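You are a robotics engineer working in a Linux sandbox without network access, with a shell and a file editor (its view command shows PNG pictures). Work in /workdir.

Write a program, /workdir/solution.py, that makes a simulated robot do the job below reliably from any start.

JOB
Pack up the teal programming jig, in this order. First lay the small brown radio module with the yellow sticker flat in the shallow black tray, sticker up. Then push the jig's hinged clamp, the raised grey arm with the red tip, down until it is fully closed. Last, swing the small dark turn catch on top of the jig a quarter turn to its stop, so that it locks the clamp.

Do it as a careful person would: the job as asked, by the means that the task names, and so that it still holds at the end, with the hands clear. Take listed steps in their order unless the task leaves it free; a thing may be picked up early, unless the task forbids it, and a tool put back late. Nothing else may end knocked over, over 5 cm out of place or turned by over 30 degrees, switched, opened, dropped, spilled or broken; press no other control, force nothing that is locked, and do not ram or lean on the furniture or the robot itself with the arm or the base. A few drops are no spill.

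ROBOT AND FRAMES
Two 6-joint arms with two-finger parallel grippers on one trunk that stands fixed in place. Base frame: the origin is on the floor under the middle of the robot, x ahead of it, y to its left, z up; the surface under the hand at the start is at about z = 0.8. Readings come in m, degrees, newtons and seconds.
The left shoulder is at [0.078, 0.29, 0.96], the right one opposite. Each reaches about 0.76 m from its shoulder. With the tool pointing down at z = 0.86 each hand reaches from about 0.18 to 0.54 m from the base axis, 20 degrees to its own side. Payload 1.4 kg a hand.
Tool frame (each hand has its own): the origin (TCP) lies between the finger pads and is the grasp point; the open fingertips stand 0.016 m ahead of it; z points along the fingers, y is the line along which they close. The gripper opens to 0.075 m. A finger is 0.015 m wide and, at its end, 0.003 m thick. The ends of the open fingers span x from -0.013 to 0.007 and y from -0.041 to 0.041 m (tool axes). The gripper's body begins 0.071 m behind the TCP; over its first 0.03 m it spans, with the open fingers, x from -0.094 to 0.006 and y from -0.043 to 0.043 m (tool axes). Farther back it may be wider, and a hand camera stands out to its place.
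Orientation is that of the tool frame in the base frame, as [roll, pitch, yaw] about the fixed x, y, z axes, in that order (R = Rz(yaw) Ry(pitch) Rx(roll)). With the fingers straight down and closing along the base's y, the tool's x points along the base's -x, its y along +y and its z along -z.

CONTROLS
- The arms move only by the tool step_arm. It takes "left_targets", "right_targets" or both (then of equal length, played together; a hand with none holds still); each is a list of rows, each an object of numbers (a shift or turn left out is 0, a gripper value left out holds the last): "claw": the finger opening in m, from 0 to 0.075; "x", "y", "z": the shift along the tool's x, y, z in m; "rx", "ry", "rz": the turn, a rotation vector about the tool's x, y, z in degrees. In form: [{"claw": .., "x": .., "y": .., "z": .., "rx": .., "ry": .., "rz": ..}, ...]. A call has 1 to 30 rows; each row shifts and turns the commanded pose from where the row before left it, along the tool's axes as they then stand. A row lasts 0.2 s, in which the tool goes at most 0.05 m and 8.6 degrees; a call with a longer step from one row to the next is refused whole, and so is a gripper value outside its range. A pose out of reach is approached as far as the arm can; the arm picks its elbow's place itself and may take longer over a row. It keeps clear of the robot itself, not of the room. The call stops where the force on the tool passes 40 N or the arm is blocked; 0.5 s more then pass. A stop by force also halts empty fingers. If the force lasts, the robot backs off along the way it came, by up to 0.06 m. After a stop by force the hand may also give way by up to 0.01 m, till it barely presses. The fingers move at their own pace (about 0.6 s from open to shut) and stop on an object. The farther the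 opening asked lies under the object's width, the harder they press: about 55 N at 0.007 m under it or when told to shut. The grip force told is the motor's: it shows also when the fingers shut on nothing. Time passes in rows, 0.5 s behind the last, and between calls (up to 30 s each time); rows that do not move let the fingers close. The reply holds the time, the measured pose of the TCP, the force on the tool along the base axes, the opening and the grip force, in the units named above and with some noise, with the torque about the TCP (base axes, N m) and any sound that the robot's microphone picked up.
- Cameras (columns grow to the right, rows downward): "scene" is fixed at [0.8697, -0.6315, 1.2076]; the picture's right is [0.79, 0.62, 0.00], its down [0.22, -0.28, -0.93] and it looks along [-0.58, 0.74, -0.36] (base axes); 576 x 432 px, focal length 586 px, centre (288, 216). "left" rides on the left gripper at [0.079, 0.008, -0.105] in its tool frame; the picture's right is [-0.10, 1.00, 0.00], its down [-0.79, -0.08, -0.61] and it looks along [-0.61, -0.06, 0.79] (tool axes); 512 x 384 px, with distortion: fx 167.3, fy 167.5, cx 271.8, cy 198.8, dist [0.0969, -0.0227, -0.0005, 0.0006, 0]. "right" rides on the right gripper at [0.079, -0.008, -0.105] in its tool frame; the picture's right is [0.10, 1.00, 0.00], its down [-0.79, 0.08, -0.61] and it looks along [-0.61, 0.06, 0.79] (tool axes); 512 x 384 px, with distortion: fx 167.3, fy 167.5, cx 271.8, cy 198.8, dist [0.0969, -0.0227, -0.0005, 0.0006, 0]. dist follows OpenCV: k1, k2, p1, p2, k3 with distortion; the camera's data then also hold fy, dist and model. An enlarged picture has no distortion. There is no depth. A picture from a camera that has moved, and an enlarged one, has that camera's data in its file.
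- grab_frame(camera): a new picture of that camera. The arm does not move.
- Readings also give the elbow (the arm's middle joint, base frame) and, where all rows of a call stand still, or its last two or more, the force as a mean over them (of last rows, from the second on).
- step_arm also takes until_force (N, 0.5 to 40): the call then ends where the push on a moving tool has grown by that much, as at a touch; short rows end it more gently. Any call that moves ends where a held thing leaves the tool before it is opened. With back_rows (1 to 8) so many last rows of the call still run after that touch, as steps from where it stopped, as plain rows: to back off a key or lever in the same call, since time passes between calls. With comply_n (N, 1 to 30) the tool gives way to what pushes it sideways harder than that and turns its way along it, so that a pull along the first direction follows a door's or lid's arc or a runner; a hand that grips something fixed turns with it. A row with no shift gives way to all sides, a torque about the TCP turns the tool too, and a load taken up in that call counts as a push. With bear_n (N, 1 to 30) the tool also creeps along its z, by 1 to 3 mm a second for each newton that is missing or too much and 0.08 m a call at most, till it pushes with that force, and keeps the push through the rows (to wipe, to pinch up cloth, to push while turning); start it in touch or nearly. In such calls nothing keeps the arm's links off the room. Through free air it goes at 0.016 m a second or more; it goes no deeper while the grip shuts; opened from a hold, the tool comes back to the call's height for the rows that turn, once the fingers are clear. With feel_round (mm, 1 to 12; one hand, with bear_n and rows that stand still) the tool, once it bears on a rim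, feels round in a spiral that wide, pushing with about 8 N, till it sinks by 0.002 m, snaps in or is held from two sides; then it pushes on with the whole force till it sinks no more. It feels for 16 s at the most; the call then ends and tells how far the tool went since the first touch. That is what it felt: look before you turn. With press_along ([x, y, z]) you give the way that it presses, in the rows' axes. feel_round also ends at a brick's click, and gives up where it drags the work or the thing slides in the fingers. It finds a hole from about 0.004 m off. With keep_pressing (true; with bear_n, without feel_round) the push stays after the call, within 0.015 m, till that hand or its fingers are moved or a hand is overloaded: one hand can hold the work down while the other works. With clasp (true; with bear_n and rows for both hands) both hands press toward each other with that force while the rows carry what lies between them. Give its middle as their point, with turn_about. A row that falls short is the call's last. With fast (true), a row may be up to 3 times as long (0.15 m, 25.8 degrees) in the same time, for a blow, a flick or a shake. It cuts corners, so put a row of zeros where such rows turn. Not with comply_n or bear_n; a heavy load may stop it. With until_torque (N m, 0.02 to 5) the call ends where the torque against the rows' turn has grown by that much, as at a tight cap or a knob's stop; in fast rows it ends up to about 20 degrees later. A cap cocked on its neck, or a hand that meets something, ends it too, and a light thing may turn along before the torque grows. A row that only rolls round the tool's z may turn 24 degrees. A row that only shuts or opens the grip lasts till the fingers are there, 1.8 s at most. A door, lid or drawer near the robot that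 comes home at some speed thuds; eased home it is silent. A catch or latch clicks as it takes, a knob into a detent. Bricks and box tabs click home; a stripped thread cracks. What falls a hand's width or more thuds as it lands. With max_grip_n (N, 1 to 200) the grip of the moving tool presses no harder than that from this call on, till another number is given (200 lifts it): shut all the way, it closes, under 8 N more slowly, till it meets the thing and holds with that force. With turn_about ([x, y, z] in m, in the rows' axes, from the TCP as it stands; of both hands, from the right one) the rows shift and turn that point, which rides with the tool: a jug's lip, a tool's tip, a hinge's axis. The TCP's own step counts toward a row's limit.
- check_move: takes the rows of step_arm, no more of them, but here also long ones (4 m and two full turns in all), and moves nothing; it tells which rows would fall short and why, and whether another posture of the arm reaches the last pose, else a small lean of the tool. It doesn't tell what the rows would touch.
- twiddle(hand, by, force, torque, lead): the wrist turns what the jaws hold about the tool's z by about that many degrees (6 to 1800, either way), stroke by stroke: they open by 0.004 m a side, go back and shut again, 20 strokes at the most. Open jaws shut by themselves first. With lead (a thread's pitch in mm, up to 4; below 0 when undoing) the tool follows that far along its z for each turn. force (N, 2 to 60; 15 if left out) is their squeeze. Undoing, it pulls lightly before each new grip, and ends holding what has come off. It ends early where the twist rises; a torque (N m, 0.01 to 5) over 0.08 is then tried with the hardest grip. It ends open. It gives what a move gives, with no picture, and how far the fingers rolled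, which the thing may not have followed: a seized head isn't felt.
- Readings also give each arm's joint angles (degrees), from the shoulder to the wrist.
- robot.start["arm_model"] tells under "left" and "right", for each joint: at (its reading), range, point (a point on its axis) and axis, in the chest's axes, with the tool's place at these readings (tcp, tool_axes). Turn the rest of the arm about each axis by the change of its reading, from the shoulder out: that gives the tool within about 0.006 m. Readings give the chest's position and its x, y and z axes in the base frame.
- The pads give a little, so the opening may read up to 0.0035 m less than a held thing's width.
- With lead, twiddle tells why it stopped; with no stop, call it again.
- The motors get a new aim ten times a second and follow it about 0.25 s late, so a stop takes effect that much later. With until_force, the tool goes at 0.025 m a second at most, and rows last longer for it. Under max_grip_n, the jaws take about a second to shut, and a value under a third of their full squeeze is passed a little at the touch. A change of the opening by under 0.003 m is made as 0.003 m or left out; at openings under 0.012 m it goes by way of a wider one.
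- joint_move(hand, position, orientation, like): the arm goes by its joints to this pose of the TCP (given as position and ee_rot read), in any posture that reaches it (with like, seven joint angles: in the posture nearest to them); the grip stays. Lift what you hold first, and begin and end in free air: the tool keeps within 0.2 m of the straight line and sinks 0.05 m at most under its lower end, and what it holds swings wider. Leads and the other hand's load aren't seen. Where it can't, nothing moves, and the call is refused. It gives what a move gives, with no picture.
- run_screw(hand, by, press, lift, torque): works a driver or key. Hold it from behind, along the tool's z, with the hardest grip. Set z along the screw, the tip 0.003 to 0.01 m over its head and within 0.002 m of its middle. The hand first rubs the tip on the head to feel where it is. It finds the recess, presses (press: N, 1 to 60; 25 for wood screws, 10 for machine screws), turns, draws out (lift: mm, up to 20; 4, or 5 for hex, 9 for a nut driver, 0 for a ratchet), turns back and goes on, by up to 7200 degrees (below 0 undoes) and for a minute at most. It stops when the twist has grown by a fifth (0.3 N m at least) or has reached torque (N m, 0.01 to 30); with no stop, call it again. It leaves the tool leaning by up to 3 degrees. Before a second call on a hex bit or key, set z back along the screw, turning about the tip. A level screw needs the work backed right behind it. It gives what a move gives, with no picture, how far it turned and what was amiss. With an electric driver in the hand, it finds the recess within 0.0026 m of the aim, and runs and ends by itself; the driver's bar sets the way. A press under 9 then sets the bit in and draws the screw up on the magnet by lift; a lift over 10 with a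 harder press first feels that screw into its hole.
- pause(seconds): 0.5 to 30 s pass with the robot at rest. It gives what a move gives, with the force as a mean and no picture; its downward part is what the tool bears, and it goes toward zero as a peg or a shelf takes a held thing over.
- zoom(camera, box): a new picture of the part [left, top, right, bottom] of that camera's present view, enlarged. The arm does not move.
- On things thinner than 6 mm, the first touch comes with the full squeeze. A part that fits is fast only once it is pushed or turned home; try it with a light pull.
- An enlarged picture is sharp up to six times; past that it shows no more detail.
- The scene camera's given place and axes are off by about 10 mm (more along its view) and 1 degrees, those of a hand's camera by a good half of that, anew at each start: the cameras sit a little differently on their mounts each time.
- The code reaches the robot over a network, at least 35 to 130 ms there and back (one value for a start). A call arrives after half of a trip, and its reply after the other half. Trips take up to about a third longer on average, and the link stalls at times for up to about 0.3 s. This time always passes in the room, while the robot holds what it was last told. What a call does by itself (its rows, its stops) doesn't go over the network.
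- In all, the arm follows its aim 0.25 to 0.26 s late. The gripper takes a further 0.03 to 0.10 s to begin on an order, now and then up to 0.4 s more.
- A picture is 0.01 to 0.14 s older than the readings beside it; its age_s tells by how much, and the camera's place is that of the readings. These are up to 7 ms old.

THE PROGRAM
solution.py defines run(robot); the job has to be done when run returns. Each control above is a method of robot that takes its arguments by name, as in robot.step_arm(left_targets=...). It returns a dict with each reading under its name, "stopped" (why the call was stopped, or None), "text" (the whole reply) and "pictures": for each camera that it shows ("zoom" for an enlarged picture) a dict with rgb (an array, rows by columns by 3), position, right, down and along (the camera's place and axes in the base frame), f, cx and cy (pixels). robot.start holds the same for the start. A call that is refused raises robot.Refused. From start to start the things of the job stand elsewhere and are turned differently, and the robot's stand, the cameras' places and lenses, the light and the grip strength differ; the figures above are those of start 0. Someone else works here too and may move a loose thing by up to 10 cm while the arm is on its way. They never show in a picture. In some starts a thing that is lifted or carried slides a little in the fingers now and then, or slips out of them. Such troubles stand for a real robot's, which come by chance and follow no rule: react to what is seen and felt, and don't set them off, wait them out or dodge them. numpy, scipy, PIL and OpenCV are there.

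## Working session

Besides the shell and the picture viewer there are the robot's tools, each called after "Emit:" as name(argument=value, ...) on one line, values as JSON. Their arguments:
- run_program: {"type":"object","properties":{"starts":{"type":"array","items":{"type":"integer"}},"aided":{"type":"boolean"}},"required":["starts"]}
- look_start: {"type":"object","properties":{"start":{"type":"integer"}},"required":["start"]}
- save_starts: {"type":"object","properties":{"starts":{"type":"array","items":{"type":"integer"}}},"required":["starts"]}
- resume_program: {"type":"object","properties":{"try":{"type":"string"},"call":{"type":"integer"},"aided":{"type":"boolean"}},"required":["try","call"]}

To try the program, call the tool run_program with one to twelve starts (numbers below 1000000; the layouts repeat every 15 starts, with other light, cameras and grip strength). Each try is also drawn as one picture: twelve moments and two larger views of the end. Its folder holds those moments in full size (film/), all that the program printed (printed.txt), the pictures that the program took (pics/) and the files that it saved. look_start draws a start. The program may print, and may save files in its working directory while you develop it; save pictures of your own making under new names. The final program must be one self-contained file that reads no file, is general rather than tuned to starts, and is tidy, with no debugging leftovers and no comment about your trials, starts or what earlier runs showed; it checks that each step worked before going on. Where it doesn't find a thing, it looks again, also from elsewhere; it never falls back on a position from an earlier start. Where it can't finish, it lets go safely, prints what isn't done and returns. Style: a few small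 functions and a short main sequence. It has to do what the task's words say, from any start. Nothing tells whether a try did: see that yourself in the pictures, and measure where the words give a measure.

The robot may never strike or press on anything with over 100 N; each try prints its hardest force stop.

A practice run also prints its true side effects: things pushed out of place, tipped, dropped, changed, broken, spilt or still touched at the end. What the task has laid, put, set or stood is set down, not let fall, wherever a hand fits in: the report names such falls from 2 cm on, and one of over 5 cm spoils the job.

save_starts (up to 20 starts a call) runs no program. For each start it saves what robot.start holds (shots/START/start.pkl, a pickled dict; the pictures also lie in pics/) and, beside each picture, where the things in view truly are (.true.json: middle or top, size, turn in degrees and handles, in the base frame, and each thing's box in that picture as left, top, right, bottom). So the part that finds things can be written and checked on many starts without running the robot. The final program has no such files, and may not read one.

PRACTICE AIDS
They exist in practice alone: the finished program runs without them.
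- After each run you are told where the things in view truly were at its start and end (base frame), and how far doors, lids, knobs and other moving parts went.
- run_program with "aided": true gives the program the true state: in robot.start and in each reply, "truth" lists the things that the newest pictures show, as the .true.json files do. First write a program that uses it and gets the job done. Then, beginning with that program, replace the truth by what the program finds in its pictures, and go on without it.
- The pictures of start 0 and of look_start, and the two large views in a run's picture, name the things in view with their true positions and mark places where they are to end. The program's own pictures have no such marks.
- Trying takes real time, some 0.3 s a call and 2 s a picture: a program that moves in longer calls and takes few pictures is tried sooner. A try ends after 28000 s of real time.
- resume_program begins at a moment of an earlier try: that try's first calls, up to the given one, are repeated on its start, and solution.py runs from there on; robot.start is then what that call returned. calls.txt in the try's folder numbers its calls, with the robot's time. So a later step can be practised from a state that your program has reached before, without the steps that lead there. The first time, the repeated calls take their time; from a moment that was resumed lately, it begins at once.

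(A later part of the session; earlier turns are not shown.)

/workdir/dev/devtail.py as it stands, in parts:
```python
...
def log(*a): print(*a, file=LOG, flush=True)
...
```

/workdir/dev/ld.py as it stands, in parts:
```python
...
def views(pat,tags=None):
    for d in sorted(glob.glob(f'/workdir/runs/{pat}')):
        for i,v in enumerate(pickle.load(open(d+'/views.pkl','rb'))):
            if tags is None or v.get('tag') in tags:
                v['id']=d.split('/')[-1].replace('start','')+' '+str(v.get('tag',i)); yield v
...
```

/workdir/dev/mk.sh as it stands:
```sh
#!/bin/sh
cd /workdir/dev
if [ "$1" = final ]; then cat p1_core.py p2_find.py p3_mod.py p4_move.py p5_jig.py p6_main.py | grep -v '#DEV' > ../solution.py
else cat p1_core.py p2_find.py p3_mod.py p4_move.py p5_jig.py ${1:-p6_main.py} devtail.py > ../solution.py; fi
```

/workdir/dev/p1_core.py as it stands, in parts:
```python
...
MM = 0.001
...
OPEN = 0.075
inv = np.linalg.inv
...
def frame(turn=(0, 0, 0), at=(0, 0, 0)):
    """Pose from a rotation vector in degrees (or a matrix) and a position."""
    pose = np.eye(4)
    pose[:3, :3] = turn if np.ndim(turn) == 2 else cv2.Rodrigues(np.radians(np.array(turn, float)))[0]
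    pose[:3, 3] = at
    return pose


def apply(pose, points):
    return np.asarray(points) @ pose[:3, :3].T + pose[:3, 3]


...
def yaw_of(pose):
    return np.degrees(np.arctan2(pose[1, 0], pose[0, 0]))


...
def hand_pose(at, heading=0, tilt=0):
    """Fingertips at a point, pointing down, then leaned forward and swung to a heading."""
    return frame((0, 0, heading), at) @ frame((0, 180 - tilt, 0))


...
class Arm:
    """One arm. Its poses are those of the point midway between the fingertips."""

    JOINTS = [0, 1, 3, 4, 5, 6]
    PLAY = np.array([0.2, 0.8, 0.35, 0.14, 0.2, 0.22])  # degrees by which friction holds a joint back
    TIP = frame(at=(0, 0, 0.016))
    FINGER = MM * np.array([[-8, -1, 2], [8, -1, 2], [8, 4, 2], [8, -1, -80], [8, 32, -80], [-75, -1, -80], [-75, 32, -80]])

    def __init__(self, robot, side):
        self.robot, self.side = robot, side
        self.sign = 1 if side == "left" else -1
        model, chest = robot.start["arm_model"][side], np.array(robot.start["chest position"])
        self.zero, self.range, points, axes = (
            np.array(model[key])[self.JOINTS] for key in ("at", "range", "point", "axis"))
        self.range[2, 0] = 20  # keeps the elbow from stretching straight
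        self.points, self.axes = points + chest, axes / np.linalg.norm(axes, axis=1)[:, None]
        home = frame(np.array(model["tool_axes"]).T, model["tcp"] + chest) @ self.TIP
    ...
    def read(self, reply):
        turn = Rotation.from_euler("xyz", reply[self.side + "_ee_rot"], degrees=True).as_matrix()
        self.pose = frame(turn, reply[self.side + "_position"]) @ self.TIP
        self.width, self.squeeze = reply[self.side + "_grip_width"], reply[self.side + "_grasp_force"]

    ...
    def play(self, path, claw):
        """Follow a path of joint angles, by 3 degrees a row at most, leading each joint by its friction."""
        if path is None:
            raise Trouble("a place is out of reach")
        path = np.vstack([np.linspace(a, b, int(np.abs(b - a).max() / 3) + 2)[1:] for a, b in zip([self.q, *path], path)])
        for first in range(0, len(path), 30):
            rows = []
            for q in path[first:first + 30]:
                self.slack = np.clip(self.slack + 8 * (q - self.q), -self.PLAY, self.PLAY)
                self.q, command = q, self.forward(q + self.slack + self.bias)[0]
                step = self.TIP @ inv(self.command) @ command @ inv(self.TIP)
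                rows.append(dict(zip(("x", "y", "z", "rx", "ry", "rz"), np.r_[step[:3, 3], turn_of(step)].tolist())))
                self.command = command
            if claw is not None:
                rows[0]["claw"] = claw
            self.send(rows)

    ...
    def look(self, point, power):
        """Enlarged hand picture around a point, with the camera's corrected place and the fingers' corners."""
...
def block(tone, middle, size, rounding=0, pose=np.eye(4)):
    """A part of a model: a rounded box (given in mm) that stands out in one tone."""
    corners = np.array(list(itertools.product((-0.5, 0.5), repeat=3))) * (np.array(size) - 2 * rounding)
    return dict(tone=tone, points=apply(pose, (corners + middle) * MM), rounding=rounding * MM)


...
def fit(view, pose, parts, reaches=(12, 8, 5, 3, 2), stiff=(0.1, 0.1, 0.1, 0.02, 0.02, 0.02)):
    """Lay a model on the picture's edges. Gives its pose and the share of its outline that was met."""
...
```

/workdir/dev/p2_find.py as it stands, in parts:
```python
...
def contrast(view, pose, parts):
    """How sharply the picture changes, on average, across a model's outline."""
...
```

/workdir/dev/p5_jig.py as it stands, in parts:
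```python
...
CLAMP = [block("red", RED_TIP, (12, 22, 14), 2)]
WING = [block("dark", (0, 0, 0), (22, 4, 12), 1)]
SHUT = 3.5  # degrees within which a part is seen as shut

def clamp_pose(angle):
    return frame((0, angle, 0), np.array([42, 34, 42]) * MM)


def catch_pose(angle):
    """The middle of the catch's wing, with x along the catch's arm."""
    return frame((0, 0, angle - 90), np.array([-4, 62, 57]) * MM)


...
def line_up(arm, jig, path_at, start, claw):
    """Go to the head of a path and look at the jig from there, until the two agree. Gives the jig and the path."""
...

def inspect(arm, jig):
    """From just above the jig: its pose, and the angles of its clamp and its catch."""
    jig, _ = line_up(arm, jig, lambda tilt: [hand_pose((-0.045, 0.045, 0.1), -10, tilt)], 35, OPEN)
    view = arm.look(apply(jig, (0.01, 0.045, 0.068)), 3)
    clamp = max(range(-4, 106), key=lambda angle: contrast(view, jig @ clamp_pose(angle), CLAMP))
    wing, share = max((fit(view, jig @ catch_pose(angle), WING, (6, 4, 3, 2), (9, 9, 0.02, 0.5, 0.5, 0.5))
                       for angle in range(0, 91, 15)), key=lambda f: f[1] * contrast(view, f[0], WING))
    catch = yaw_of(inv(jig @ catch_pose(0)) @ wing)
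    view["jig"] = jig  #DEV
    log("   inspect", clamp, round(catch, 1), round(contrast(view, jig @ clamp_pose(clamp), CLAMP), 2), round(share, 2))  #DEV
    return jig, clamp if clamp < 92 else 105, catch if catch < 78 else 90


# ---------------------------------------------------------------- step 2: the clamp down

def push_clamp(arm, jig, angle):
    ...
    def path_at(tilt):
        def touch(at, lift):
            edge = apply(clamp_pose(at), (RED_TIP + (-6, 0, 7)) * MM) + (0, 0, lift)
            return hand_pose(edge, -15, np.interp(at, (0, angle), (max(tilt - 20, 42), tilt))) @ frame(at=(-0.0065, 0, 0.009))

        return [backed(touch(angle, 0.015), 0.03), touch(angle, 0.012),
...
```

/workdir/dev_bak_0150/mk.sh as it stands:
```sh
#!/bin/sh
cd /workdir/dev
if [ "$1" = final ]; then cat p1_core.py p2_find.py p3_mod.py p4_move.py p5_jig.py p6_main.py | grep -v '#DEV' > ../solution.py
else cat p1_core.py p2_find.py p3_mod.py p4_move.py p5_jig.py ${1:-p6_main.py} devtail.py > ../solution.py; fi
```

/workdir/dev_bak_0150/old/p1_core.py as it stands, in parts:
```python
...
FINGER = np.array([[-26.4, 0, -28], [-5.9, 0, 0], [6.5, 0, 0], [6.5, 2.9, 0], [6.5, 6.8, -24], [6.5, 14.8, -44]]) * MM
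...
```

View /tmp/a.png

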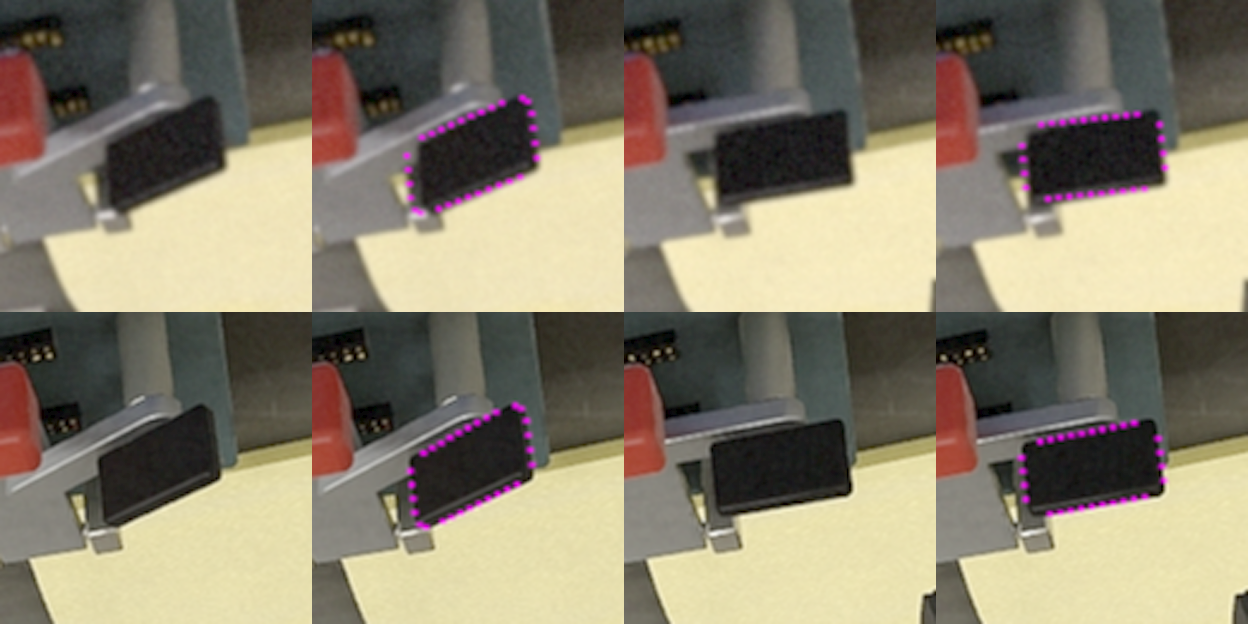

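```bash
cd /workdir/dev; cat > t28.py <<'EOF'
exec(open('ld.py').read()); exec(open('p3_mod.py').read()); exec(open('p4_move.py').read()); exec(open('p5_jig.py').read())
R=[]
TOP=[block("dark", (0, 0, 4), (22, 4, 4), 1)]
EDGE=[dict(tone="dark",points=np.array([[10,1,5],[-10,1,5]])*MM,rounding=MM,order=[0,1])]
EDGE2=[dict(EDGE[0],order=[1,0])]
for pat in ('014_start[467]','016_*','017_*','021_*'):
 for d in sorted(glob.glob('/workdir/runs/'+pat)):
  row=[]
  for v in [v for v in views(d.split('/')[-1]) if 'jig' in v][-3:]:
    jig=v['jig']; ang=lambda w: yaw_of(inv(jig @ catch_pose(0)) @ w)
    F=[fit(v, jig @ catch_pose(a), WING, (6, 4, 3, 2), (9, 9, 0.02, 0.5, 0.5, 0.5)) for a in range(0, 91, 15)]
    w,s=max(F,key=lambda f:f[1]*contrast(v,f[0],WING))
    t=fit(v,w,TOP,(4,3,2),(9, 9, 0.02, 0.5, 0.5, 0.5))
    e=max((fit(v,w,E,(4,3,2),(9, 9, 0.02, 0.5, 0.5, 0.5)) for E in (EDGE,EDGE2)),key=lambda f:f[1])
    row+=[ang(w),ang(t[0]),ang(e[0]),e[1]]
  R.append(row); print(d[-11:],np.round(row,1))
R=np.array(R); print(R.mean(0)); print(R.std(0))
EOF
python t28.py
```

```text
/014_start4 [88.1 87.6 88.1  0.  33.7 33.5 31.2  1.   0.1  0.1  0.6  1. ]
/014_start6 [85.4 86.3 85.4  0.  34.1 28.7 29.6  1.   1.   0.1 -0.1  1. ]
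/014_start7 [88.6 87.7 88.6  0.  33.4 32.8 30.2  1.   1.8  1.5  1.4  1. ]
/016_start0 [85.  87.5 85.   0.  33.5 32.6 30.5  1.   0.5  0.3  0.5  1. ]
/016_start1 [85.5 86.8 85.5  0.  33.  32.8 29.9  1.   0.8  0.5  0.8  1. ]
/016_start2 [85.5 87.9 85.5  0.  33.9 33.6 31.   1.  -0.2 -0.2 -0.2  1. ]
/016_start3 [88.1 87.1 88.1  0.  36.  34.6 31.5  1.   0.2  0.5  0.3  1. ]
/016_start5 [85.3 87.  85.3  0.  33.3 33.1 30.4  1.   0.6  0.7  0.2  1. ]
/016_start9 [86.4 87.4 86.4  0.  31.6 32.6 29.8  1.   0.9  0.1  0.7  1. ]
017_start10 [83.8 87.8 83.8  0.  33.5 32.6 30.3  1.   0.5  0.5  0.6  1. ]
017_start11 [85.6 89.4 85.6  0.  30.  31.7 30.2  1.   0.   1.6  0.6  1. ]
017_start12 [84.8 87.7 84.8  0.  32.  30.1 30.2  1.   0.3  0.3  1.   1. ]
017_start13 [87.5 87.9 87.5  0.  33.2 32.  30.4  1.   0.3 -0.6  0.6  1. ]
017_start14 [84.5 86.5 84.5  0.  34.8 33.8 30.2  1.   0.5  1.3  1.3  1. ]
017_start24 [85.5 86.8 85.5  0.  35.4 35.3 30.   1.   1.   1.2  1.1  1. ]
017_start39 [85.5 88.1 85.5  0.  32.6 32.6 29.6  1.   1.   0.5  0.5  1. ]
/017_start8 [88.  87.7 88.   0.  33.2 32.8 30.2  1.   1.1  0.4  0.3  1. ]
021_start49 [82.1 86.4 82.1  0.  34.2 33.6 30.6  1.   0.9  1.   0.6  1. ]
021_start51 [83.8 87.3 83.8  0.  31.6 28.1 30.3  1.  -0.   0.1  0.2  1. ]
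021_start52 [84.7 90.  84.7  0.  32.9 32.3 30.3  1.   0.8  0.2  0.4  1. ]
021_start56 [83.8 86.4 83.8  0.  32.6 28.7 29.6  1.   0.8  1.2  1.2  1. ]
021_start57 [86.1 86.5 86.1  0.  35.4 34.5 30.7  1.   1.3  1.4  1.   1. ]
021_start60 [84.8 86.7 84.8  0.  25.3 27.6 29.3  1.  -8.7  0.7  1.1  1. ]
021_start65 [85.3 87.7 85.3  0.  32.9 32.3 30.2  1.   0.8  0.  -0.3  1. ]
021_start68 [87.2 86.4 87.2  0.  35.8 35.5 30.4  1.   0.4  0.5  0.9  1. ]
[85.63 87.39 85.63  0.   33.13 32.31 30.26  1.    0.28  0.56  0.6   1.  ]
[1.55 0.89 1.55 0.   2.08 2.09 0.5  0.   1.88 0.55 0.44 0.  ]
```

```bash
cd /workdir/dev; python - <<'EOF'
def sub(fn, a, b):
    s = open(fn).read(); assert s.count(a) == 1, (fn, a, s.count(a)); open(fn, "w").write(s.replace(a, b))
sub("p5_jig.py", '''SHUT = 3.5  #''', '''WING_TOP = [dict(tone="dark", points=np.array([[10, 1, 5], [-10, 1, 5]]) * MM, rounding=MM, order=(0, 1))]
SHUT = 3  #''')
s = open("p5_jig.py").read()
sub("p5_jig.py", s[s.index("def inspect"):s.index("# ---------------------------------------------------------------- step 2")], '''def catch_angle(view, jig):
    """The catch's angle: roughly from its wing's outline, then finely from the wing's top edge."""
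    upright = (9, 9, 0.02, 0.5, 0.5, 0.5)
    wing, _ = max((fit(view, jig @ catch_pose(angle), WING, (6, 4, 3, 2), upright) for angle in range(0, 91, 15)),
                  key=lambda f: f[1] * contrast(view, f[0], WING))
    return yaw_of(inv(jig @ catch_pose(0)) @ fit(view, wing, WING_TOP, (4, 3, 2), upright)[0])


def inspect(arm, jig):
    """From just above the jig: its pose, and the angles of its clamp and its catch."""
    jig, _ = line_up(arm, jig, lambda tilt: [hand_pose((-0.045, 0.045, 0.1), -10, tilt)], 35, OPEN)
    view = arm.look(apply(jig, (0.01, 0.045, 0.068)), 3)
    clamp = max(range(-4, 106), key=lambda angle: contrast(view, jig @ clamp_pose(angle), CLAMP))
    catch = catch_angle(view, jig)
    view["jig"] = jig  #DEV
    log("   inspect", clamp, round(catch, 1), round(contrast(view, jig @ clamp_pose(clamp), CLAMP), 2))  #DEV
    return jig, clamp if clamp < 92 else 105, catch if catch < 78 else 90


''')
EOF
cat > t29.py <<'EOF'
exec(open('ld.py').read()); exec(open('p3_mod.py').read()); exec(open('p4_move.py').read()); exec(open('p5_jig.py').read())
V=[[v for v in views(d.split('/')[-1]) if 'jig' in v] for pat in ('014_start[467]','016_*','017_*','021_*') for d in sorted(glob.glob('/workdir/runs/'+pat))]
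for order in ((0,1),(1,0)):
    WING_TOP[0]['order']=order
    R=np.array([[catch_angle(v,v['jig']) for v in W[:1]+W[-3:]] for W in V]); print(order,R.mean(0),R.std(0),R.min(0),R.max(0))
EOF
python t29.py
```

```text
(0, 1) [86.94 85.63 30.72  0.23] [1.37 1.55 2.07 1.86] [84.53 82.11 25.35 -8.68] [89.8  88.58 35.83  1.4 ]
(1, 0) [86.94 85.63 30.19  0.56] [1.37 1.55 0.46 0.54] [84.53 82.11 29.27 -0.36] [89.8  88.58 31.    1.54]
```

```bash
cd /workdir/dev; sed -i 's/np.array(\[\[10, 1, 5\], \[-10, 1, 5\]\])/np.array([[-10, 1, 5], [10, 1, 5]])/' p5_jig.py; sed -i 's/for order in ((0,1),(1,0))/for order in ((0,1),)/' t29.py; python t29.py; ./mk.sh final; cd ..; wc solution.py; grep -nE "log\(|DEV|open\(|pickle" solution.py; awk 'length>120{print FILENAME": "FNR": "length}' solution.py; python -m pyflakes solution.py 2>&1 | head; python - <<'EOF'
import ast,re
s=open('/workdir/solution.py').read(); t=ast.parse(s)
names=[n.name for n in ast.walk(t) if isinstance(n,ast.FunctionDef)]+[x.id for n in t.body if isinstance(n,ast.Assign) for x in ast.walk(n.targets[0]) if isinstance(x,ast.Name)]
print([n for n in names if len(re.findall(r'\b'+n+r'\b',s))<2])
print(sorted([(n.end_lineno-n.lineno+1,n.name) for n in ast.walk(t) if isinstance(n,ast.FunctionDef)])[-6:])
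EOF
```

```text
(0, 1) [86.94 85.63 30.19  0.56] [1.37 1.55 0.46 0.54] [84.53 82.11 29.27 -0.36] [89.8  88.58 31.    1.54]
  757  4530 35112 solution.py
216:                light=grey, dark=-50 * np.log(grey + 10))
450:    r, g, b = np.log(cv2.GaussianBlur(top.astype(np.float32), (0, 0), 0.8) + 10).transpose(2, 0, 1)
solution.py: 68: 124
solution.py: 137: 122
solution.py: 667: 126
python3.13: No module named pyflakes
['run', '__init__']
[(16, 'play'), (16, 'push_clamp'), (19, 'outline'), (20, 'fit'), (23, 'find_tray'), (33, 'pack_module')]
```

```bash
cd /workdir/dev; python - <<'EOF'
def sub(fn, a, b):
    s = open(fn).read(); assert s.count(a) == 1, (fn, a, s.count(a)); open(fn, "w").write(s.replace(a, b))
sub("p1_core.py", '''    FINGER = MM * np.array([[-8, -1, 2], [8, -1, 2], [8, 4, 2], [8, -1, -80], [8, 32, -80], [-75, -1, -80], [-75, 32, -80]])
''', '''    FINGER = MM * np.array([[-8, -1, 2], [8, -1, 2], [8, 4, 2],
                            [8, -1, -80], [8, 32, -80], [-75, -1, -80], [-75, 32, -80]])
''')
sub("p1_core.py", '''        path = np.vstack([np.linspace(a, b, int(np.abs(b - a).max() / 3) + 2)[1:] for a, b in zip([self.q, *path], path)])
''', '''        path = np.vstack([np.linspace(a, b, int(np.abs(b - a).max() / 3) + 2)[1:]
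                          for a, b in zip([self.q, *path], path)])
''')
sub("p5_jig.py", '''            return hand_pose(edge, -15, np.interp(at, (0, angle), (max(tilt - 20, 42), tilt))) @ frame(at=(-0.0065, 0, 0.009))
''', '''            lean = np.interp(at, (0, angle), (max(tilt - 20, 42), tilt))
            return hand_pose(edge, -15, lean) @ frame(at=(-0.0065, 0, 0.009))
''')
EOF
./mk.sh final; cd ..; awk 'length>120{print FILENAME": "FNR": "length}' solution.py; sed -n '470,580p' solution.py
```

```text
    return best_match(view, list(guesses.values()), near, RIM, 0.18 if near is None else 0.3)


# ---------------------------------------------------------------- step 1: the module into the tray

HOVER, LOW, AROUND_BOARD = 0.07, 0.024, 0.047


def over(thing, heading, tilt, height):
    """Hand pose with the fingertips' lowest corner this high over a thing's middle."""
    return hand_pose(thing[:3, 3] + (0, 0, height + 0.0065 * np.sin(np.radians(tilt))), heading, tilt)


def inside(module, tray, points, margin):
    """Which of these points (x, y in mm, in the module's frame) are inside the tray's rim by that margin."""
    places = apply(inv(tray) @ module, np.c_[points, np.zeros(len(points))] * MM)[:, :2] / MM
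    return (np.abs(places) < TRAY / 2 - margin).all(1)


def lies_in(module, tray):
    return inside(module, tray, BOARD / 2 * [[-1, -1], [-1, 1], [1, -1], [1, 1]], 3).all()


def plan_carry(arms, module, tray):
    """An arm and tilt, the turn of the hand against the module, and its heading over the tray."""
    near, far = (inside(module, tray, [[0, -side], [0, side]], 0) for side in (10, 29))
    flips = (0, 180) if (near == far).all() else (90, 270)  # by its ends where the rim runs beside it
    for tilt, arm, flip in itertools.product(range(10, 41, 5), arms, flips):
        start = yaw_of(module) + flip
        take = [over(module, start, tilt, height) for height in (HOVER, -0.01, LOW)]
        if arm.reaches(*take):
            askew = yaw_of(module) - yaw_of(tray)
            for turn in sorted(range(-120, 121, 15), key=lambda t: abs(t) / 2 + abs((askew + t + 90) % 180 - 90)):
                lay = [over(tray, start + turn, tilt, height) for height in (LOW, -0.01, HOVER)]
                if arm.reaches(*lay) and arm.reaches(take[-1], lay[0]):
                    return arm, tilt, flip, start + turn
    raise Trouble("no arm reaches both the module and the tray")


def close_in(arm, find, thing, power, pose_over, high):
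    """Come down close over a thing, looking anew at each stage; follow it at height high if it has moved."""
    height = high
    for _ in range(6):
        arm.glide(pose_over(thing, height), step=0.015)
        seen = sight(arm, find, thing, power)
        arm.anchor()
        shift, thing = gap(seen, thing), seen
        if height == LOW and shift < 0.01:
            return thing
        if height < high and shift > 0.04:
            arm.glide(raised(arm.pose, high - height))
        height = high if shift > 0.04 else LOW
    raise Trouble("a thing does not keep its place")


def touch_down(arm, pose):
    """Lower the hand toward this pose and on, until what is under it stops it."""
    arm.glide(raised(pose, 0.004), step=0.005)
    for depth in range(0, 41, 4):
        before = arm.pose[2, 3]
        arm.glide(raised(pose, -depth * MM))
        if before - arm.pose[2, 3] < 0.0015:
            return


def holds_module(arm):
    return np.abs(arm.width / MM - BOARD).min() < 5 and arm.squeeze > 5


def let_go(arm, place=None):
    """Set down what the hand holds (at a place, or right below), open it and draw it back."""
    if holds_module(arm):
        touch_down(arm, raised(arm.pose, -0.008) if place is None else place)
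        arm.glide(arm.pose)
    arm.grip(min(arm.width + 0.014, OPEN))
    ways = (arm.route(arm.q, [away(arm.pose, far)], 0.01) for far in (0.06, 0.03) for away in (backed, raised))
    arm.play(next(filter(None, ways), None), None)


def pack_module(left, right):
    """One go at laying the module in the tray. Tells whether it is seen to lie there."""
    park(left)
    module, tray = search(right, [find_module, find_tray])
    if lies_in(module, tray):
        return True
    arm, tilt, flip, heading = plan_carry((right, left), module, tray)
    if arm is left:
        park(right)

    def over_module(module, height):
        return over(module, yaw_of(module) + flip, tilt, height)

    def over_tray(tray, height):
        return over(tray, heading, tilt, height)

    arm.swing(over_module(module, HOVER), OPEN if flip % 180 else AROUND_BOARD)
    module = close_in(arm, find_module, module, 2.2, over_module, HOVER)
    touch_down(arm, over_module(module, 0))
    arm.grip(0, force=25)
    if not holds_module(arm):
        raise Trouble("the module was missed")
    arm.glide(over_module(module, LOW), step=0.005)
    arm.anchor()
    try:
        tray = close_in(arm, find_tray, raised(tray, module[2, 3] - TABLE_Z), 1.3, over_tray, LOW)
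    except Trouble:
        if holds_module(arm):
            arm.glide(over_module(module, LOW))
        raise
    let_go(arm, over_tray(tray, 0.002))
    arm.glide(over_tray(tray, HOVER), claw=OPEN)
```

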